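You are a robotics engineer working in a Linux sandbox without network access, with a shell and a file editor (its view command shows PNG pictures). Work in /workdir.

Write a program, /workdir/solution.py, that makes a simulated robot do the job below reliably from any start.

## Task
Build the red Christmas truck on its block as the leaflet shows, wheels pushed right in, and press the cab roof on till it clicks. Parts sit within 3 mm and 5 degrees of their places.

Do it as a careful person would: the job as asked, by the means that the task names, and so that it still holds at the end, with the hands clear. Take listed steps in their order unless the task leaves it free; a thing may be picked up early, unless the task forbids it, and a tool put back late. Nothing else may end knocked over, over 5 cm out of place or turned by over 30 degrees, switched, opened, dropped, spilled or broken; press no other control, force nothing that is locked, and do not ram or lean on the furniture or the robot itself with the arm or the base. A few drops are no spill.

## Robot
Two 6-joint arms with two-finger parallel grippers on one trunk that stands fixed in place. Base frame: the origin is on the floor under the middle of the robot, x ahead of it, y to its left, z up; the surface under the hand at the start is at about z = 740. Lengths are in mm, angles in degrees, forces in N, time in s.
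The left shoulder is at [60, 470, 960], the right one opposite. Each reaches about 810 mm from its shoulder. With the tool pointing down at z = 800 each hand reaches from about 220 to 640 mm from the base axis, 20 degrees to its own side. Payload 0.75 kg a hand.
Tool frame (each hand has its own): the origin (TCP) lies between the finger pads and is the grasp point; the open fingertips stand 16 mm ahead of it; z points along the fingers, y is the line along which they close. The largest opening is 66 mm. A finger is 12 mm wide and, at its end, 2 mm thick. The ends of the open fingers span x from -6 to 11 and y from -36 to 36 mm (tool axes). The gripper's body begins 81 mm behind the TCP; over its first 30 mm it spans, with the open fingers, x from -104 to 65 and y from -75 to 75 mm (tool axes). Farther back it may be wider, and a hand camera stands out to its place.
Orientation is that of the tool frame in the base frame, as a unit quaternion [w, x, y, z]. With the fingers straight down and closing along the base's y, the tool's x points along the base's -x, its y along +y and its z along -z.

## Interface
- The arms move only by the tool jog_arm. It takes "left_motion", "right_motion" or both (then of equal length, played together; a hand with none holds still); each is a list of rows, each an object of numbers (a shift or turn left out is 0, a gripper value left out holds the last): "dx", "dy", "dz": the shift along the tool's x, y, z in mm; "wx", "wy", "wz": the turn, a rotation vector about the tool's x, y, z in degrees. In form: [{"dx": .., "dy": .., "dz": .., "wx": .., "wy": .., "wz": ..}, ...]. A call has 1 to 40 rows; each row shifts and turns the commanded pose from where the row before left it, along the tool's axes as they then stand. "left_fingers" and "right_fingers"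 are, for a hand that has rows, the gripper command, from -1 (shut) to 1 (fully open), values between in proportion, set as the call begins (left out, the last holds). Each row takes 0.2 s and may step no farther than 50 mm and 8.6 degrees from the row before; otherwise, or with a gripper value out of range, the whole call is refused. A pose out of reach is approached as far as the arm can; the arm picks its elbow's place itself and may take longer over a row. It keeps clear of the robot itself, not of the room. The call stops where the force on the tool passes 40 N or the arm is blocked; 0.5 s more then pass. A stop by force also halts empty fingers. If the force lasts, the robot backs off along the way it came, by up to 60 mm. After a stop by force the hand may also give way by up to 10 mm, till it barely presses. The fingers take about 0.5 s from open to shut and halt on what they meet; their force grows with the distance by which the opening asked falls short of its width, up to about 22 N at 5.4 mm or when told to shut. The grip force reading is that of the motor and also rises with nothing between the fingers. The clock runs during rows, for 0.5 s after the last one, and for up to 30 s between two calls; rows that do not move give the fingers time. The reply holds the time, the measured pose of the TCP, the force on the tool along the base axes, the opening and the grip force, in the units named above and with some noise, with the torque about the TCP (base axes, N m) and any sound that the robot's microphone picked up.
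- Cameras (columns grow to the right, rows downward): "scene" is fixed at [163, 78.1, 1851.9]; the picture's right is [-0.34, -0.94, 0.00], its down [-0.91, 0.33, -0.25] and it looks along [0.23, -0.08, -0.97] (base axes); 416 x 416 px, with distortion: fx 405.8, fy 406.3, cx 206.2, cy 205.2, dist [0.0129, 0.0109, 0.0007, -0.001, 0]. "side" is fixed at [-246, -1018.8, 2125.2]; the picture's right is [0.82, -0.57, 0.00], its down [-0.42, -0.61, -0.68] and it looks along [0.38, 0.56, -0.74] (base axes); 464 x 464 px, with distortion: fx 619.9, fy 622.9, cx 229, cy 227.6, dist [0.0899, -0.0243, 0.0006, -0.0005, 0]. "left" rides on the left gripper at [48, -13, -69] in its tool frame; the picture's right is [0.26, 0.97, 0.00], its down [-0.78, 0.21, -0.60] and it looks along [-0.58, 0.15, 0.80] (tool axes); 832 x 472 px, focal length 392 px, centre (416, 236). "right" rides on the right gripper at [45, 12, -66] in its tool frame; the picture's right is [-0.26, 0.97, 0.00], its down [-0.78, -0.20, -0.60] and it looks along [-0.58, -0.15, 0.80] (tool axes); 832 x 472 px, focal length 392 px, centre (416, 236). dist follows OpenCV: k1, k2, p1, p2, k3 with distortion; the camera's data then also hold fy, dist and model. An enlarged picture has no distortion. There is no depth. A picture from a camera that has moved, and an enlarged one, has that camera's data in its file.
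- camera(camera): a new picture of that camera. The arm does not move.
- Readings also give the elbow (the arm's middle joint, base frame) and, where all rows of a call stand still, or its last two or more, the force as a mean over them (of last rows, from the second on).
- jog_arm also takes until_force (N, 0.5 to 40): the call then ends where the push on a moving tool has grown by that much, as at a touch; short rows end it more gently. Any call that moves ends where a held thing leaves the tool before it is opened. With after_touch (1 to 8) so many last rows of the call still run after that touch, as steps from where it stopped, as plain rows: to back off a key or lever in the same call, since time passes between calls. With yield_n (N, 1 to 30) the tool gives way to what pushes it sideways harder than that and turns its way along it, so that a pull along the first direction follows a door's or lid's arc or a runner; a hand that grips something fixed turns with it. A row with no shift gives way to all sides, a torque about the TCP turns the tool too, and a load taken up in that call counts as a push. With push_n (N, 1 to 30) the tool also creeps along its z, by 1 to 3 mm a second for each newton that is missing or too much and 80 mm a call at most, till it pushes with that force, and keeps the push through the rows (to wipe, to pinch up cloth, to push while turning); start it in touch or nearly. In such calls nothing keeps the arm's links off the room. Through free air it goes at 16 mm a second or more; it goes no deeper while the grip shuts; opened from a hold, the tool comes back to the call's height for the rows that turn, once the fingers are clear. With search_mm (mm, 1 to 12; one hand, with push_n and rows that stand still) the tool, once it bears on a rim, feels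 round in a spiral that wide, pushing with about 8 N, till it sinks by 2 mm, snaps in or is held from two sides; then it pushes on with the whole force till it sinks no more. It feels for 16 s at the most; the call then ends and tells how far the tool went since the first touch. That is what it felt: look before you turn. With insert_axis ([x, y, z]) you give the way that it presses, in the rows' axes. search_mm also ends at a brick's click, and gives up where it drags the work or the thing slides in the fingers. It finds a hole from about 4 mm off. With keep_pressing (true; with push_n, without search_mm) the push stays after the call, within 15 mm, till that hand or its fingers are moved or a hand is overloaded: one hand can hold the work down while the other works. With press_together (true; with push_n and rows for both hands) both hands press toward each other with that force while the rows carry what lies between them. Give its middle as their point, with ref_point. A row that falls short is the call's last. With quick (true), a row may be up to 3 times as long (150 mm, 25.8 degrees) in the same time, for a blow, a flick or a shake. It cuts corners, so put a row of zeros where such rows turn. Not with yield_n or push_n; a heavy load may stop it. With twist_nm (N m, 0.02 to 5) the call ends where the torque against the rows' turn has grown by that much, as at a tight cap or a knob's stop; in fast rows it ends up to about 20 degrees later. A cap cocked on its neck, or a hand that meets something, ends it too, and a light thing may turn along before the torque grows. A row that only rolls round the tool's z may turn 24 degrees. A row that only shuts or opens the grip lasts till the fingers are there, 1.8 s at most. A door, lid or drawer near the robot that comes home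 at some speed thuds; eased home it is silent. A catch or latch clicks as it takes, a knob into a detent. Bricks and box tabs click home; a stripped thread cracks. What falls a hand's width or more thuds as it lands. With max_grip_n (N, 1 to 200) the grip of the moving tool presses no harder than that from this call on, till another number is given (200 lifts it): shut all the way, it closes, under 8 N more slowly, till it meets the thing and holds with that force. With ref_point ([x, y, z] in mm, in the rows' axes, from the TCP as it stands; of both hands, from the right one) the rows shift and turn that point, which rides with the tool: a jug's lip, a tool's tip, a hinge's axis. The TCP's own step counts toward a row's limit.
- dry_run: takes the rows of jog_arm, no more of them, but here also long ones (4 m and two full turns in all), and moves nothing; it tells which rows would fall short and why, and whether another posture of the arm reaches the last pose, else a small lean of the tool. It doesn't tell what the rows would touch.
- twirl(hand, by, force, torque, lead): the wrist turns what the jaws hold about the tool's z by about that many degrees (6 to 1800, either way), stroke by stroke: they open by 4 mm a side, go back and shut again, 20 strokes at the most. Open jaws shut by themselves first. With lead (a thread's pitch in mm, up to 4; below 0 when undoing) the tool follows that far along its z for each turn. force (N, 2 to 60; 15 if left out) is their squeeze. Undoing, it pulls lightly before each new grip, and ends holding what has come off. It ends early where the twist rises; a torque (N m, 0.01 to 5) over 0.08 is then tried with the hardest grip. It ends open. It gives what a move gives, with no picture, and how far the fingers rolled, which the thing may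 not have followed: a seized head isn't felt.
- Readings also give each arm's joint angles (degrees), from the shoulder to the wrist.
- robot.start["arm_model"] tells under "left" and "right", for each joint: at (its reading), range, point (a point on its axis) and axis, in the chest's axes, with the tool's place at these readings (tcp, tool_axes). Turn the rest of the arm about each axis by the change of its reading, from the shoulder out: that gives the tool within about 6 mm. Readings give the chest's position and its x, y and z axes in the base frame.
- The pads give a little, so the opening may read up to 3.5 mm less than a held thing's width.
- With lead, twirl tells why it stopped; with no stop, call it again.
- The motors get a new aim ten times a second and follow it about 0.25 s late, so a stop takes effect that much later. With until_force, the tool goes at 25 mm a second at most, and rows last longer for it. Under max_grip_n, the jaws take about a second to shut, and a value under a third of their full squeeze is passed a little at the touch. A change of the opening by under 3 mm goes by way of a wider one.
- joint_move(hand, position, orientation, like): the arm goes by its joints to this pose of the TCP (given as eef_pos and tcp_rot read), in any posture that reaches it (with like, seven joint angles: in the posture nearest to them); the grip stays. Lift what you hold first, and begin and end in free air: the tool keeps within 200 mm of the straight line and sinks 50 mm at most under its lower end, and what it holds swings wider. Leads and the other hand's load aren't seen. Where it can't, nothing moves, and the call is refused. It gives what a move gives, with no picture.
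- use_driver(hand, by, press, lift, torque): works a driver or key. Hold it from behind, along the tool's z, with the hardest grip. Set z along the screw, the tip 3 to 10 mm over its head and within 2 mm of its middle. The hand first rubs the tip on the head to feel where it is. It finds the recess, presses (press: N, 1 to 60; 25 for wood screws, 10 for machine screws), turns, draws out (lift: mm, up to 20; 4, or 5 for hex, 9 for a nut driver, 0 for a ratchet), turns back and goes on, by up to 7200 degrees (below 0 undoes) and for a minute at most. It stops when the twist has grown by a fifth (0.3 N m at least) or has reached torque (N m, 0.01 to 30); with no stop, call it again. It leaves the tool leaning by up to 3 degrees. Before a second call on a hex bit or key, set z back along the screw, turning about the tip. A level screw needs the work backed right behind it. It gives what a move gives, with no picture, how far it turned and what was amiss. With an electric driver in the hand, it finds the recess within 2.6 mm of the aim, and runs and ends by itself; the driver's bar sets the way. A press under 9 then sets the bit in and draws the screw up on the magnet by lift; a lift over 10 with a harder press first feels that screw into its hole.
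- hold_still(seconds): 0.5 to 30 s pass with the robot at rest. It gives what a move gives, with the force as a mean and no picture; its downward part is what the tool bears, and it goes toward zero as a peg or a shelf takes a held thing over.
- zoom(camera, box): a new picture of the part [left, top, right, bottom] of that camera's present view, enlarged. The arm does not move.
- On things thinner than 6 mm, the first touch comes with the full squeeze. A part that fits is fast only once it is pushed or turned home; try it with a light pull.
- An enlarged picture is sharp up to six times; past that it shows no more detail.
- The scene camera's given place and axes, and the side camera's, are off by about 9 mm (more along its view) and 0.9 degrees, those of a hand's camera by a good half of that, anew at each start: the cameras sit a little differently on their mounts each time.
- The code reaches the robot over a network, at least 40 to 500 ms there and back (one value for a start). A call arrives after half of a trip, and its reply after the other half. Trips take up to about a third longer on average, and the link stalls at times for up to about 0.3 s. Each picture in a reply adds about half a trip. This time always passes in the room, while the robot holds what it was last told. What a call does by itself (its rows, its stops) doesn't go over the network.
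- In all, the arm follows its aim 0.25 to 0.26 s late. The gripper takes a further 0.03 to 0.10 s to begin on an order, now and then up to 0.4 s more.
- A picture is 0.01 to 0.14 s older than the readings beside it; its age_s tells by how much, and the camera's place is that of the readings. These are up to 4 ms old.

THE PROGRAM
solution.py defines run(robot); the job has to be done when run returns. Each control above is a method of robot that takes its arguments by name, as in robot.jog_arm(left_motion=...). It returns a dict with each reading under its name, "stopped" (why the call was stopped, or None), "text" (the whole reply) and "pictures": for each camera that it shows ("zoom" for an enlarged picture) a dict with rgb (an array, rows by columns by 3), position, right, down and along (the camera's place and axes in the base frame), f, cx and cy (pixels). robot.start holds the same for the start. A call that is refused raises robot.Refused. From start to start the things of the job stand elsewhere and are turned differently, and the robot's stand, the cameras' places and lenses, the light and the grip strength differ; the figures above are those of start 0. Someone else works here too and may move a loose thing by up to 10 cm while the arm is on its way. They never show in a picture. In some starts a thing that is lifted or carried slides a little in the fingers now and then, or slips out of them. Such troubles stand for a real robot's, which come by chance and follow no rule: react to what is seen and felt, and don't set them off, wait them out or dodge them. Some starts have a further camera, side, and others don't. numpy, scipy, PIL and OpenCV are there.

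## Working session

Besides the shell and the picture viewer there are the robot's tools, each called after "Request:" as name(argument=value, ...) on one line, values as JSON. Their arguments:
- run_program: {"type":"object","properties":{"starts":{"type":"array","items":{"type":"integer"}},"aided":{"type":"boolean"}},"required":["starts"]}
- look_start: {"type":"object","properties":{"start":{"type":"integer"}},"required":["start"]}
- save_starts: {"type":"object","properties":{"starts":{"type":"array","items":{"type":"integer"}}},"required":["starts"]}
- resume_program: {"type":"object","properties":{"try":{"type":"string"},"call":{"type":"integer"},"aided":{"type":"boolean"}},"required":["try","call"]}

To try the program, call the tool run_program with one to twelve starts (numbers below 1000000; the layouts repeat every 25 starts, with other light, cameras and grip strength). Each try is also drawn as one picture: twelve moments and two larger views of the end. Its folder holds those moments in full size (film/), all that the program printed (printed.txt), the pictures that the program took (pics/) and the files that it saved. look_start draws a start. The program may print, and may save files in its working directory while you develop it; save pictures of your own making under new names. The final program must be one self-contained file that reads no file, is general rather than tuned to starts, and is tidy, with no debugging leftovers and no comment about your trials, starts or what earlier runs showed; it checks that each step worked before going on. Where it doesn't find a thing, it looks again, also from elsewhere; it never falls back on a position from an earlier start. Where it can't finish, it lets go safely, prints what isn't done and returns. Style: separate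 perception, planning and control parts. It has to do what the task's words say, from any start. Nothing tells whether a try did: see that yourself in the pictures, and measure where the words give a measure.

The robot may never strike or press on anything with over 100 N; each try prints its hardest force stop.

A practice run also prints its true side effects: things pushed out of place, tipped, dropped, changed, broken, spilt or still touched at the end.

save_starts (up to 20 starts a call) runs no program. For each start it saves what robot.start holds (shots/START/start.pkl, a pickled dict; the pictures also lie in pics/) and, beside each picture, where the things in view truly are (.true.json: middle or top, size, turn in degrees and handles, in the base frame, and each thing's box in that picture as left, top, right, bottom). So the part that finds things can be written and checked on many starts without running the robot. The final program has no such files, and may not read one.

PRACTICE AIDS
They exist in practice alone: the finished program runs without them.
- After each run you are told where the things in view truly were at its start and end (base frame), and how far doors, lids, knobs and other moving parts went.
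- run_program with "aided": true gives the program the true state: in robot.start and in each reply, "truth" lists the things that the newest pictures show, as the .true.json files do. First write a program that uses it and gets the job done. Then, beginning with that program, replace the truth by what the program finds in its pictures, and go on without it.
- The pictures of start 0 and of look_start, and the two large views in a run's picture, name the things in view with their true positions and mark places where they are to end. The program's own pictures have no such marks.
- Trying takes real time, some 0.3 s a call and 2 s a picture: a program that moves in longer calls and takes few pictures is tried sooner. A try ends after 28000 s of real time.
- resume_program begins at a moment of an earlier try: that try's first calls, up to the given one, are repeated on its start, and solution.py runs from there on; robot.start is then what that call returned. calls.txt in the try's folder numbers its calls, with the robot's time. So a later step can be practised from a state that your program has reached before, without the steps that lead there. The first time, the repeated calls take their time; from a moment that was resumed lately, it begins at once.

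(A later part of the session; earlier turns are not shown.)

```bash
cd /workdir && wc -l src/*.py && cat src/70_job.py && cat src/55_survey.py
```

```text
   234 src/10_geometry.py
   196 src/20_solids.py
   109 src/25_kit.py
    33 src/26_bench.py
   159 src/28_kinds.py
   261 src/30_vision.py
   228 src/35_world.py
   102 src/42_eyes.py
   415 src/50_planning.py
   316 src/55_survey.py
   221 src/60_control.py
   271 src/65_skills.py
   145 src/70_job.py
  2690 total


# ======================================================================================
# The job
# ======================================================================================

class Job:
    """Fills the seats in the order of the leaflet, and checks each by sight before going on."""

    STEPS_PER_SEAT = 14
    EASY_REACH = 360

    def __init__(self, robot):
        self.robot = robot
        self.world = World(robot.start)
        self.eyes = Eyes(robot, self.world)
        self.surveyor = Surveyor(robot, self.world)
        self.workers = left, right = [Worker(robot, self.world, self.eyes, hand) for hand in self.world.hands]
        left.partner, right.partner = right, left

    def get_ready(self):
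        self.surveyor.find_board()
        for hand in self.world.hands:
            self.eyes.find_mount(hand, self.robot.start["pictures"][hand.side])
            self.eyes.look(hand)
        self.survey()

    def survey(self):
        for worker in self.workers:
            worker.park()
        self.surveyor.survey()

    def worker_for(self, seat):
        """The arm at work, unless the other one is much nearer to this seat."""
        return min(self.workers, key=lambda worker: 120 * worker.is_parked + norm(
            worker.hand.model.shoulder - seat.pose[:3, 3] * (1, 5 if seat.kind is WHEEL else 1, 1)))

    def sight(self, seat, subject):
        """Looks at a seat, from a second side if need be. Tells whether the subject showed."""
        worker = self.worker_for(seat)
        target = apply(seat.pose, seat.kind.shape.middle)
        inward = unit(-target * (1, 6 if seat.kind is WHEEL else 2, 0))
        return any(worker.view(target, unit(slant * inward - Z), subject) for slant in (0.5, 0.1))

    def check(self, seat):
        """Judges a seated part; presses it if it stands proud, and disowns it if it sits wrong."""
        part, worker = seat.part, self.worker_for(seat)
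        seen = not worker.is_parked and self.eyes.look(worker.hand, part)
        if not (seen and max(part.doubt, self.world.chassis.doubt) < 0.6) and not self.sight(seat, part):
            self.world.forget(part)
            raise Mishap(f"the {seat.name} isn't seen in its place")
        proud, beside, turned = seat.misfit(part.pose)
        is_tight = part.kind in PRESS_FORCES
        is_home = proud < (0.9 if is_tight else 1.3) + 0.3 * seat.presses
        if part.kind is ROOF and seat.presses < 2:
            is_home = any(worker.arm.heard_click for worker in self.workers) and proud < 2
        if is_home and beside < 2.2 and turned < 3.5:
            seat.is_done = True
        elif (part.kind.button and seat.presses < 3 and proud < seat.depth - 1.5 and beside < 4 and turned < 12):
            seat.presses += 1
            worker.press(seat)
        else:
            self.world.unseat(part)
            raise Mishap(f"the {seat.name} doesn't sit right")

    def move_something(self, seat):
        """Makes the next carry towards filling a seat."""
        world = self.world
        if world.needs_survey:
            self.survey()
        if seat.kind is CAB:
            self.bring_tail_within_reach()
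        step = next_carry([worker.planner for worker in self.workers], world, seat)
        if step is None:
            world.needs_survey = True
            raise Mishap(f"no {seat.kind.name} can be brought to its place")
        part, carry, is_last = step
        worker = self.workers[world.hands.index(carry.hand)]
        if is_last and (world.chassis.doubt > 0.6 or len(carry.hand.model.sightings) < 2):
            worker.view(seat.pose[:3, 3] * (1, 0, 1), -Z, world.chassis)
        worker.pick(part, carry)
        if is_last:
            worker.fit(seat)
        else:
            worker.put_down(carry.goal)

    @property
    def nearer_worker(self):
        return min(self.workers, key=lambda worker: norm(worker.hand.model.shoulder))

    def bring_tail_within_reach(self):
        """Over the cab the arms don't reach far, so a distant board is drawn nearer for a while."""
        for _ in range(2):
            excess = -np.mean([hand.model.shoulder[0] for hand in self.world.hands]) - self.EASY_REACH
            if excess > 25:
                self.nearer_worker.draw_board(-excess * X)
                self.survey()

    def put_board_back(self):
        if self.world.needs_survey:
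            self.survey()
        way_back = self.world.bench.pose[:3, 3]
        if way_back[0] > 12:
            self.nearer_worker.push_board(way_back)
            self.survey()

    def attempt(self, step, subject):
        """Runs a step, and clears up if it goes wrong. Tells whether it went well."""
        try:
            step()
            return True
        except (Mishap, self.robot.Refused) as mishap:
            print(f"At {subject}: {mishap}.")
            self.recover()
            return False

    def fill(self, seat):
        for _ in range(self.STEPS_PER_SEAT):
            step = self.check if seat.part else self.move_something
            self.attempt(lambda: step(seat), f"the {seat.name}")
            if seat.is_done:
                return True
        return False

    def recover(self):
        for worker in self.workers:
            try:
                worker.recover()
            except Mishap as mishap:
                print(f"Then {mishap}.")

    def build(self):
        self.get_ready()
        seats = self.world.seats
        all(self.fill(seat) for seat in seats)
        for _ in range(3):
            self.attempt(self.put_board_back, "the board")
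        for worker in self.workers:
            worker.park()
        missing = [seat.name for seat in seats if not seat.is_done]
        print(f"Not done: {', '.join(missing)}." if missing else "The truck is built.")


def run(robot):
    Job(robot).build()


# ======================================================================================
# Perception: finding the board and the loose parts
# ======================================================================================

BOARD_HEIGHT = 749
BENCH_LOW, BENCH_HIGH = np.array([-225, -470]), np.array([330, 430])


def likelihood(tones, expected, brightness_spread, colour_spread):
    spread = np.concatenate([np.full(np.shape(expected)[:-1] + (1,), brightness_spread),
                             colour_spread * (1 + 1.6 * np.abs(expected[..., 1:]))], -1)
    return np.exp(-0.5 * np.sum(((tones - expected) / spread) ** 2, -1)) / spread.prod(-1)


def blurred(image, width):
    return cv2.GaussianBlur(image.astype(np.float32), (0, 0), width)


class Finder:
    """Looks in one view for loose parts, where the colours are not those of the things known."""

    CELL = 1.7
    SURE, FAIR = 0.6, 0.38

    def __init__(self, world, view):
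        self.world, self.view = world, view
        self.eye = view.camera.pose[:3, 3]
        self.shrink = self.CELL * view.focal[0] / self.eye[2]
        self.ground, self.props = Relief(world.things), Relief([])
        self.props.height = cv2.dilate(self.ground.height, np.ones((9, 9)))
        self.ground.height = cv2.erode(self.ground.height, np.ones((5, 5)))
        rgb = cv2.resize(view.rgb, None, fx=1 / self.shrink, fy=1 / self.shrink, interpolation=cv2.INTER_AREA)
        size = rgb.shape[:2]
        self.rays = view.rays((np.indices(size)[::-1].reshape(2, -1).T + 0.5) * self.shrink - 0.5)
        met = [cast(world.scenery, self.eye, rays) for rays in np.array_split(self.rays, 20)]
        depth, material, normal, _ = (np.concatenate(column) for column in zip(*met))
        spots = apply(inv(world.bench.pose), self.eye + depth[:, None] * self.rays)
        off_board = norm(np.maximum(np.abs(spots) - (175, 305, 130), 0), axis=1)
        on_bench = (np.all((spots[:, :2] > BENCH_LOW) & (spots[:, :2] < BENCH_HIGH), 1)
                    & ((spots[:, 2] < 40) | (off_board == 0)) & (material != ROBOT))
        self.chance = (on_bench * np.exp(-off_board / 150)).reshape(size)
        self.material = material.reshape(size)
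        colours = shaded(material, normal).reshape(*size, 3)
        plain = np.isin(self.material, (BOARD, TABLE)) & (self.chance > 0)
        self.tones = tone(rgb * (np.median(colours[plain] / (rgb[plain] + 1.0), 0) if plain.any() else 1))
        self.usual = self._background(tone(colours))
        self._evidence = {}

    def _background(self, expected):
        """How likely each pixel is without a part there, in the light that falls about it or in shadow."""
        for material in (BOARD, TABLE):
            here = self.material == material
            if here.any():
                offset = self.tones - expected
                typical = np.median(offset[here], 0)
                fits = (here & (norm(offset - typical, axis=-1) < 0.2))[..., None]
                expected[here] += ((blurred(offset * fits, 18) + 0.02 * typical)
                                   / (blurred(fits, 18)[..., None] + 0.02))[here]
        plain = np.isin(self.material, (BOARD, TABLE))
        return 1 + np.where(plain, 0.8 * likelihood(self.tones, expected, 0.05, 0.04)
                            + 0.2 * likelihood(self.tones, expected - 0.25 * X, 0.16, 0.06),
                            likelihood(self.tones, expected, 0.2, 0.07))

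    def evidence(self, material):
        """How much each pixel speaks for a side face and for a top face of this material."""
        if material not in self._evidence:
            side, top = tone(shaded([material] * 2, np.array([X, Z])))
            odds = np.array([likelihood(self.tones, side, 0.2, 0.07), likelihood(self.tones, top, 0.14, 0.07)])
            self._evidence[material] = np.clip(np.log((0.3 + odds) / self.usual) - 0.7, -2, 2)
        taken = cv2.dilate((self.material == material).astype(np.uint8), np.ones((3, 3))) > 0
        return np.where(taken, np.minimum(self._evidence[material], -0.3), self._evidence[material])

    def claim(self, part):
        self.world.parts.append(part)
        _, material, _, owner = cast([part], self.eye, self.rays)
        self.material = np.where(owner >= 0, material, self.material.ravel()).reshape(self.material.shape)

    def _seeds(self, kind):
        """The rays to the likeliest spots: patches of the part's colour and of about its size."""
        material = np.bincount(kind.shape.skin(5)[2]).argmax()
        signs = np.maximum(self.evidence(material), 0).mean(0)
        width = np.median(kind.shape.high - kind.shape.low) / 3.5 / self.CELL
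        blobs = ((blurred(signs, width) - blurred(signs, 2.5 * width)) * self.chance).astype(np.float32)
        for _ in range(10):
            row, column = np.unravel_index(blobs.argmax(), blobs.shape)
            if blobs[row, column] > 0.03:
                yield self.rays[blobs.argmax()]
            cv2.circle(blobs, (int(column), int(row)), int(0.7 * kind.shape.radius / self.CELL), 0, -1)

    @staticmethod
    def _offsets(shape, turns):
        points = np.vstack([shape.skin(shape.radius / 5)[0], shape.corners[::len(shape.corners) // 60 + 1]])
        return (points - shape.middle) @ np.swapaxes(turns, 1, 2)

    def _lowered(self, shape, turns, rays):
        """Poses with the part's middle on these rays, as low as what is under it allows."""
        offsets = self._offsets(shape, turns)
        heights = -offsets[..., 2].min(1)
        for again in (True, True, False):
            middles = self.eye + rays * ((heights - self.eye[2]) / rays[:, 2])[:, None]
            if again:
                heights = (self.ground.under(middles[:, None] + offsets) - offsets[..., 2]).max(1)
        poses = np.tile(np.eye(4), (len(rays), 1, 1))
        poses[:, :3, :3], poses[:, :3, 3] = turns, middles - turns @ shape.middle
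        return poses

    def _imbalance(self, shape, poses):
        """From 0 where a part would stay as it is, to 1 where it would surely topple."""
        offsets = self._offsets(shape, poses[:, :3, :3])
        points = apply_all(poses, shape.middle[None]) + offsets
        gaps = np.maximum(points[..., 2] - self.props.under(points) - 1, 0)
        sideways = rot(np.outer(range(0, 360, 30), Z)) @ X
        borne = (offsets @ sideways.T - 5 * gaps[..., None]).max(1).min(1)
        return np.clip(-borne / 8, 0, 1)

    def _maps(self, shape, blur):
        materials = np.unique(shape.skin(shape.radius / 11)[2])
        return materials, np.array([[blurred(face, blur / self.CELL) for face in self.evidence(material)]
                                    for material in materials])

    def _cover(self, shape, poses, maps):
        """The evidence at points of the part's skin for each pose, and the area that each point shows."""
        points, normals, materials = shape.skin(shape.radius / 11)
        points, normals = apply_all(poses, points), normals @ np.swapaxes(poses[:, :3, :3], 1, 2)
        facing = np.einsum("nmk,nk->nm", normals, unit(self.eye - poses[:, :3, 3]))
        cells = np.clip(((self.view.project(points)[0] + 0.5) / self.shrink).astype(int),
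                        0, np.subtract(self.material.shape[::-1], 1))
        return (maps[1][np.searchsorted(maps[0], materials), (normals[..., 2] > 0.5).astype(int),
                        cells[..., 1], cells[..., 0]], np.maximum(facing, 0))

    def _guesses(self, kind, seed):
        """A few unlike poses near a seed in which the part covers much of its colour.

        Upright, lying and leaning poses are bred apart, since they often look much alike.
        """
        shape, random, count = kind.shape, np.random.default_rng(0), 3000
        reach = self.eye[2] / -seed[2]
        family = np.arange(count) % 3
        turns = rot(np.outer(random.uniform(0, 360, count), Z))
        turns[family == 1] @= random.choice([swing(up, Z) for up in (X, -X, Y, -Y, -Z)], count // 3)
        turns[family == 2] = Rotation.random(count // 3, random).as_matrix()
        rays = unit(seed + random.normal(size=(count, 3)) * shape.radius / 6 / reach)
        for blur in (5, 3.5, 2.5, 1.8, 1.2, 0.8):
            poses = self._lowered(shape, turns, rays)
            values, areas = self._cover(shape, poses, self._maps(shape, blur))
            scores = np.sum((values + 0.25 * blur - 0.4 * self._imbalance(shape, poses)[:, None]) * areas, 1)
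            best = np.concatenate([self._unlike(kind, turns, np.where(family == k, scores, -np.inf), many)
                                   for k, many in enumerate((1 + blur, 1 + 2 * blur, 2 + 3 * blur))])
            parents = np.repeat(best, 30)
            family = family[parents]
            noise = random.normal(size=(len(parents), 6)) * (np.arange(len(parents)) % 30 > 0)[:, None]
            noise[family < 2, 3:5] = 0
            turns = rot(noise[:, 3:] * (2, 2, 1) * blur / shape.radius / RAD) @ turns[parents]
            rays = unit(rays[parents] + noise[:, :3] * 0.7 * blur / reach)
        return poses[best[scores[best] > 0.4 * scores.max()]]

    @staticmethod
    def _unlike(kind, turns, scores, count):
        """The indices of the best attitudes that are not nearly the same."""
        scores, best = scores.copy(), []
        while len(best) < count and scores.max() > -np.inf:
            best.append(scores.argmax())
            twins = turns[best[-1]] @ kind.twins[:, :3, :3]
            scores[np.einsum("tij,nij->nt", twins, turns).max(1) > 1 + 2 * np.cos(25 * RAD)] = -np.inf
        return np.array(best)

    def judge(self, part):
        """Brings a part onto its edges and rates it by them and by its colour."""
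        fit = Fit([self.view], [part], self.world.scenery + [part], {part: part.spread})
        match, count = fit.search(300).refine((4, 3), most=300).support()
        values, areas = self._cover(part.shape, part.pose[None], self._maps(part.shape, 0.8))
        filled = np.interp(np.average(values > -1, weights=areas), (0.2, 0.55, 1), (0, 0.85, 1))
        return match * filled * (count > Eyes.FEWEST_POINTS)

    def _best(self, kind, poses):
        rated = [(0.0, None)]
        for where in poses:
            part = Part(kind, where)
            is_level = np.abs(where[2, :3]).max() > 0.9999
            part.loosen(1.2, 1 if is_level else 3, 2 if is_level else 8, 3)
            favour = 0.02 * is_level + 0.02 * (where[2, 2] > 0.99) - 0.08 * self._imbalance(kind.shape, where[None])[0]
            rated.append((self.judge(part) + favour, part))
        return max(rated, key=lambda pair: pair[0])

    def find(self, kind, near=None):
        """Adds the parts of this kind that the world lacks, as far as they show."""
        world = self.world
        if near is None:
            places = [[where] for where in HOLDERS.get(kind, [])]
            places += [[seat.pose] for seat in world.seats if seat.kind is kind and not seat.part]
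        else:
            places = [[near, *self._guesses(kind, unit(apply(near, kind.shape.middle) - self.eye))]]
        doubtful = []
        for poses in itertools.chain(places, (self._guesses(kind, seed) for seed in self._seeds(kind))):
            rating, part = self._best(kind, poses)
            if rating > self.SURE:
                self._accept(part, rating)
            elif rating > self.FAIR:
                doubtful.append((rating, part))
            if not world.lacks(kind):
                return
        for rating, part in sorted(doubtful, key=lambda pair: -pair[0]):
            if world.lacks(kind):
                self._accept(part, rating)

    def _accept(self, part, rating):
        points = apply(part.pose, part.shape.skin(5)[0])
        if all(np.mean(other.shape.distance(apply(inv(other.pose), points)) < 4) < 0.3
               for other in self.world.loose):
            tilt = angle(part.pose[:3, :3] @ part.kind.axis, Z) - angle(part.kind.axis, Z)
            part.match = rating
            part.is_doubtful = rating < self.SURE or abs(tilt) > 5 or part.kind is RAIL
            self.claim(part)

    def find_all(self):
        for kind in (CAB, HOOD, BED_SIDE, ROOF, TREE, WHEEL, TAILGATE, GRILLE, RAIL):
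            if self.world.lacks(kind):
                self.find(kind)


class Surveyor:
    """Looks over the whole bench with the scene camera, while the arms are out of its way."""

    PIXELS_PER_MM = 1.3

    def __init__(self, robot, world):
        self.robot, self.world = robot, world

    def _overview(self):
        return self.robot.camera(camera="scene")["pictures"]["scene"]

    def _mosaic(self, overview):
        """One sharp view of the bench, put together from enlargements of like exposure."""
        world = self.world
        coarse = View(overview, world.scene_camera)
        zoom = self.PIXELS_PER_MM * norm(world.scene_camera.pose[:3, 3]) / coarse.focal[0]
        spots = np.mgrid[BENCH_LOW[0]:BENCH_HIGH[0]:30j, BENCH_LOW[1]:BENCH_HIGH[1]:40j, 0:1].reshape(3, -1).T
        pixels = np.clip(coarse.project(apply(world.bench.pose, spots))[0], 0, coarse.size - 1)
        low, side = pixels.min(0), np.round(coarse.size / zoom)
        size = (zoom * (pixels.max(0) - low)).astype(int)
        centre, focal = zoom * (coarse.centre - low), zoom * coarse.focal[0]

        def warped(view):
            scale = focal / view.focal
            return cv2.warpAffine(np.dstack([view.rgb, np.full(view.rgb.shape[:2], 255, np.uint8)]),
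                                  np.c_[np.diag(scale), centre - scale * view.centre], size, flags=cv2.INTER_CUBIC)

        rgb = warped(coarse)[..., :3].copy()
        for cell in np.unique((pixels - low) // (side - 3), axis=0):
            corner = np.clip(np.round(low + cell * (side - 3) - 1), 0, coarse.size - side)
            picture = self.robot.zoom(camera="scene", box=[*corner.tolist(), *(corner + side).tolist()])
            tile = warped(View(picture["pictures"]["zoom"], None))
            here = tile[..., 3] == 255
            rgb[here] = np.clip(tile[here, :3] * (rgb[here].mean(0) / tile[here, :3].mean(0)), 0, 255)
        return View({"rgb": rgb, "f": focal, "cx": centre[0] + 0.5, "cy": centre[1] + 0.5}, world.scene_camera)

    @staticmethod
    def _board_middle(overview):
        """Where in the robot's base frame a board-sized patch is warmer in colour than its border."""
        view = View(overview, Frame(camera_pose(overview)))
        spots = np.mgrid[0:1000:5, -700:700:5, BOARD_HEIGHT:BOARD_HEIGHT + 1][..., 0].transpose(1, 2, 0)
        warmth = sample(view.tones(1), view.project(spots)[0])[..., 2]
        inner, outer = (cv2.boxFilter(warmth, -1, size, normalize=False) for size in ((121, 69), (135, 83)))
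        contrast = inner / (121 * 69) - (outer - inner) / (135 * 83 - 121 * 69)
        return spots[50:-50, 70:-70].reshape(-1, 3)[contrast[50:-50, 70:-70].argmax()]

    def find_board(self):
        """Finds where the scene camera and the robot are, seen from the board. Tells whether it did."""
        world, overview = self.world, self._overview()
        given, pivot = camera_pose(overview), Frame()
        world.scene_camera = camera = Frame(pose(-self._board_middle(overview)) @ given, pivot)
        marks, scenery = [world.board, world.chassis], [world.table, world.board, world.chassis]
        for across, swivel in ((20, 4), (8, 1.5)):
            Fit([View(overview, camera)], marks, scenery, {pivot: (across, across, 12, 0.6, 0.6, swivel)}).search()
        view = self._mosaic(overview)
        for _ in range(2):
            fit = Fit([view], marks, scenery, {pivot: (5, 5, 12, 0.7, 0.7, 0.7)}).search().refine()
        camera.attach(world.bench)
        heading = levelled(camera.pose @ inv(given))[:3, :3]
        world.place_robot(pose(camera.pose[:3, 3] - heading @ given[:3, 3], heading))
        if fit.support()[0] < Eyes.GOOD_MATCH:
            return False
        for body, across, swivel in ((world.leaflet, 25, 8), (world.leaflet, 6, 2), (world.divider, 5, 2)):
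            Fit([view], [body], world.things, {body: (across, across, 0.1, 0.1, 0.1, swivel)}).search().refine()
        self._find_parts(view)
        return True

    def survey(self):
        view = self._mosaic(self._overview())
        find_slide(self.world, [view], (4, 15, 40))
        self._find_parts(view)

    def reconsider(self, part, view):
        """Finds a doubtful part afresh in a view from near by."""
        world = self.world
        world.parts.remove(part)
        others = len(world.parts)
        Finder(world, view).find(part.kind, part.pose)
        for found in world.parts[others:]:
            found.is_doubtful, found.failed_grips = False, part.failed_grips
        world.needs_survey |= len(world.parts) == others

    def _find_parts(self, view):
        world = self.world
        known = world.loose
        world.parts = [part for part in world.parts if part not in known]
        finder = Finder(world, view)
        for part in known:
            part.loosen(1.2, 0.3, 0.5, 2)
            if finder.judge(part) > (finder.SURE + finder.FAIR) / 2:
                finder.claim(part)
        finder.find_all()
        world.jostle_truck(0.5)
        world.needs_survey = False
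```

```bash
cd /workdir && cat src/65_skills.py
```

```text
class Worker:
    """What one arm can do, guided by its camera: take, put down, fit and press."""

    TRIALS = ((0, 0), (0, 0), (1, 0), (-1, 0), (0, 1), (0, -1), (2, 0), (-2, 0), (0, 2), (0, -2))
    TIP = PAD + 3 * Z

    def __init__(self, robot, world, eyes, hand):
        self.world, self.eyes, self.hand = world, eyes, hand
        self.arm, self.planner = Arm(robot, world, hand), Planner(hand)
        self.partner, self.is_parked = None, False

    def relief(self, *but):
        return Relief([body for body in self.world.things if body not in (*but, self.hand.held)])

    def _relief_with_partner(self):
        return Relief([body for body in self.world.things if body is not self.hand.held]
                      + ([] if self.partner.is_parked else self.partner.hand.bodies))

    def _travel(self, goal, opening=None):
        relief = self._relief_with_partner()
        for _ in range(3):
            widest = max(self.hand.opening, opening or 0)
            self.arm.travel(self.planner.route(relief, self.arm.postures(goal), widest), opening)
            if self.arm.miss() < Arm.FAR_OFF:
                return
        raise Mishap(f"the {self.hand.side} arm fell short of its goal")

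    def go(self, goal, opening=None):
        self.partner.park()
        self.is_parked = False
        self._travel(goal, opening)

    def park(self):
        """Waits beside the bench, out of the way and out of the scene camera's view."""
        if not self.is_parked:
            sign = self.hand.sign
            self._travel(pose(self.hand.model.shoulder + (270, 150 * sign, 40), rot(29 * sign * Z) @ rot(180 * Y)))
            self.is_parked = True

    def view(self, target, wish, subject, alone=True):
        """Looks at a point from about this direction. Tells whether the subject showed."""
        if alone:
            self.partner.park()
        camera = self.hand.camera.local
        sight = camera[:3, :3] @ unit((0, -0.2, 1))
        goal = self.planner.pointing(self._relief_with_partner(), camera[:3, 3] + VIEW_DISTANCE * sight,
                                     target, sight, wish, WIDEST)
        if goal is None:
            return False
        self.is_parked = False
        self._travel(goal, None if self.hand.held else WIDEST)
        return self.eyes.look(self.hand, subject)

    def watch(self, shift=0.4, lean=1.0):
        """Measures how the held part sits in the fingers, with the other hand's camera too if it is near."""
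        part = self.hand.held
        part.loosen_in_grip(shift, lean)
        seen, missed = False, False
        for worker in (self, self.partner):
            if not worker.is_parked:
                seen |= self.eyes.look(worker.hand, part)
                missed |= part.match is not None
        if self.hand.opening < 2 or (missed and not seen):
            raise Mishap(f"the {part.name} isn't seen in the fingers")

    def lend_an_eye(self, part):
        """Comes to look at the part in the other hand, whose own camera may see it only edge-on."""
        screens = self.world.things + self.partner.hand.bodies
        part.loosen_in_grip(1, 3)
        self.view(part.middle, clearest_sight(part, screens, self.hand.model.shoulder), part, alone=False)

    def pick(self, part, carry):
        hand, arm = self.hand, self.arm
        grip, opening = carry.pick_grip, min(carry.width + PICK_PLAY, WIDEST)
        planned = part.pose @ grip
        way = self.planner.way_out(self.relief(part), planned, opening, part)
        self.go(pose(STAND_OFF * way) @ planned, opening)
        for distance, step in ((18, 10), (0, 6)):
            part.loosen(0.7, 0.5, 0.5, 0.7)
            if not self.eyes.look(hand, part):
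                self.world.forget(part)
                raise Mishap(f"the {part.name} is no longer where it was")
            moved, turned = gap(planned, part.pose @ grip)
            if moved > 6 or turned > 7:
                raise Mishap(f"the {part.name} lies otherwise than it seemed")
            arm.line(pose(distance * way) @ part.pose @ grip, step, free=distance > 0, exact=True)
        part.failed_grips.append(grip)
        part.loosen(2, 1, 3, 4)
        if 1.2 < arm.miss() < 8:
            arm.line(part.pose @ grip, free=False, exact=True)
        if arm.miss() > 5:
            raise Mishap(f"the fingers met something on the way to the {part.name}")
        arm.grip()
        if not max(2, carry.width - 6) < hand.opening < carry.width + 6:
            raise Mishap(f"the fingers missed the {part.name}")
        if part.seat:
            self.world.jostle_truck()
        rise = 30 * Z if not part.seat else -part.seat.way * (part.seat.depth + 6)
        self.world.unseat(part)
        part.attach(hand.tool)
        hand.held = part
        arm.line(pose(rise) @ hand.tool.pose, 6)
        self.watch(1.5, 6)
        part.failed_grips.pop()

    def let_go(self, part, play=RELEASE_PLAY):
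        hand = self.hand
        opening = min(hand.opening + play, WIDEST)
        hand.held = None
        self.arm.set_fingers(opening)
        way = self.planner.way_out(self.relief(part), hand.tool.pose, opening, part)
        self.arm.line(pose(STAND_OFF * way) @ hand.tool.pose, 8)

    def put_down(self, wish=None):
        """Sets the held part down on the board, in the wished pose if the grip allows it."""
        part, relief = self.hand.held, self.relief()
        goal = None if wish is None else self.planner.best_goal(relief, [(wish, 0)])
        if goal is None:
            goal = self.planner.best_goal(relief, rest_poses(part.kind, relief))
        if goal is None:
            raise Mishap(f"there is no way to put the {part.name} down")
        self.go(pose(20 * Z) @ goal @ inv(part.local))
        self.watch()
        self.arm.line(pose(5 * Z) @ goal @ inv(part.local), 6)
        self.arm.creep(pose(-0.7 * Z) @ goal @ inv(part.local))
        part.attach(None)
        self.let_go(part, PICK_PLAY)
        part.loosen(1.5, 1, 2, 2)
        if not self.eyes.look(self.hand, part):
            self.world.forget(part)

    def fit(self, seat):
        """Brings the held part over its seat, lines it up by sight and slides it in."""
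        hand, arm, world, part = self.hand, self.arm, self.world, self.hand.held
        relief = self.relief()
        entry = self.planner.best_goal(relief, entries(seat))
        if entry is None:
            raise Mishap(f"the {part.name} is held so that it won't go in")
        inside = seat.depth - seat.misfit(entry)[0]
        entry = inv(seat.pose) @ entry
        across = [X, np.cross(seat.way, X)]

        def tool_at(depth, aside=(0, 0)):
            shift = (depth - inside) * seat.way + np.dot(aside, across)
            return pose(shift) @ seat.pose @ entry @ inv(part.local)

        hover, is_near = 2.5 if seat.kind is WHEEL else 4, False
        arm.heard_click = False
        for trial, aside in enumerate(self.TRIALS):
            if world.chassis.doubt > (2.5 if is_near else 1.5):
                self.view(world.chassis.middle, -Z, world.chassis)
                is_near = False
            if not is_near:
                lead_in = self.planner.way_in(relief, tool_at(-hover))
                self.go(pose(lead_in) @ tool_at(-hover))
                self.watch()
            if self.partner.is_parked and (trial > 1 or seat.kind in (GRILLE, TAILGATE, RAIL)):
                self.partner.lend_an_eye(part)
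            if not is_near:
                arm.line(pose(lead_in) @ tool_at(-hover), exact=True)
                arm.creep(tool_at(-hover, aside), lag=6)
                is_near = True
            self.watch(0.2, 0.5)
            arm.land(tool_at(-hover, aside), seat.way, apply(part.local, part.kind.guides))
            if self._slide_in(tool_at(0, aside), seat, seat.depth if part.kind in PRESS_FORCES else inside):
                world.jostle_truck()
                self.watch(0.8, 2)
                proud, beside, _ = seat.misfit(part.pose)
                if proud < seat.depth - 3 and beside < 4:
                    break
            else:
                world.jostle_truck(0.4)
                part.loosen_in_grip(0.4, 1)
            proud = seat.misfit(part.pose)[0]
            arm.line(pose(-seat.way * max(seat.depth + hover - proud, hover)) @ hand.tool.pose, 5)
        else:
            raise Mishap(f"the {part.name} won't go into its place")
        if part.kind in PRESS_FORCES:
            arm.push(PRESS_FORCES[part.kind] * seat.way, part.local[:3, 3])
        else:
            arm.relax()
        world.seat_part(seat, part)
        self.let_go(part)
        world.jostle_truck()
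        seat.expect_sliding()

    def _slide_in(self, mouth, seat, wanted):
        """Feels for the seat with the held part, and slides it in so deep. Tells whether it entered."""
        foot = self.hand.held.local[:3, 3]
        for probe in (4, 6.5):
            self.arm.creep(pose(probe * seat.way) @ mouth, lag=8, exact=True)
            if (apply(self.hand.tool.pose, foot) - apply(mouth, foot)) @ seat.way > 2.8:
                if wanted + 1.5 > probe:
                    self.arm.creep(pose((wanted + 1.5) * seat.way) @ mouth, exact=True)
                return True
        return False

    def _touch(self, point, way, beyond):
        """Sets the tips of the shut fingers against a point. Returns the pose from which they came."""
        start = self.planner.pointing(self.relief(), self.TIP, point - 7 * way, Z, unit(way - 1.3 * Z), 0)
        if start is None:
            raise Mishap("there is no room for the fingertips")
        self.go(pose(15 * Z - 5 * way) @ start, 0)
        self.eyes.look(self.hand)
        self.arm.line(start, 6, exact=True)
        self.arm.creep(pose((7 + beyond) * way) @ start)
        return start

    def press(self, seat):
        """Presses a part home with the tips of the shut fingers."""
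        part = seat.part
        start = self._touch(apply(part.pose, part.kind.button), seat.way, 2 + seat.misfit(part.pose)[0])
        self.arm.push(PRESS_FORCES.get(part.kind, 5) * seat.way, self.TIP)
        self.arm.line(start, 4)
        self.world.jostle_truck()
        seat.expect_sliding()

    def _slide_board(self, shift, down=0):
        before = self.hand.tool.pose
        try:
            self.arm.drag(shift, down)
        finally:
            self.world.shift_bench(pose((apply(before, PAD) - apply(self.hand.tool.pose, PAD)) * (1, 1, 0)))
            self.world.jostle_truck(2)
            self.world.needs_survey = True

    def draw_board(self, shift):
        """Draws the board nearer by a peg of the chassis, which bears against the board's front fence."""
        chassis, opening = self.world.chassis, 8 + PICK_PLAY
        self.view(chassis.middle, -Z, chassis)
        tools = chassis.pose @ np.array([tool for tool, _, _ in pinches([TOWING_PEG], X, 8, leans=(-10, 0, 10))])
        best = self.planner.best_of(self.relief(chassis), tools, opening)
        if best is None:
            raise Mishap("there is no room to take hold of the chassis")
        self.go(pose(30 * Z) @ tools[best], opening)
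        self.eyes.look(self.hand)
        self.arm.line(pose(15 * Z) @ tools[best], 6, exact=True)
        self.arm.line(tools[best], 4, free=False, exact=True)
        self.arm.grip()
        if not 4 < self.hand.opening < 10:
            raise Mishap("the fingers missed the peg")
        self._slide_board(shift, down=5)
        self.arm.set_fingers(opening)
        self.arm.line(pose(30 * Z) @ self.hand.tool.pose, 8)

    def push_board(self, shift):
        """Pushes the board away by its front fence."""
        self._touch(FRONT_FENCE, X, 1)
        self._slide_board(shift)
        self.arm.line(pose(10 * Z - 20 * X) @ self.hand.tool.pose, 8)

    def recover(self):
        """After a mishap: puts down what is still held, or else opens and backs away."""
        hand = self.hand
        if self.is_parked:
            return
        self.world.jostle_truck()
        for _ in range(3):
            if hand.held and hand.opening > 2:
                try:
                    self.arm.line(pose(8 * Z) @ hand.tool.pose)
                    self.watch(1.5, 6)
                    return self.put_down()
                except Mishap as mishap:
                    print(f"Then {mishap}.")
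        if hand.held:
            self.world.forget(hand.held)
            hand.held = None
        self.arm.set_fingers(min(hand.opening + PICK_PLAY, WIDEST))
```

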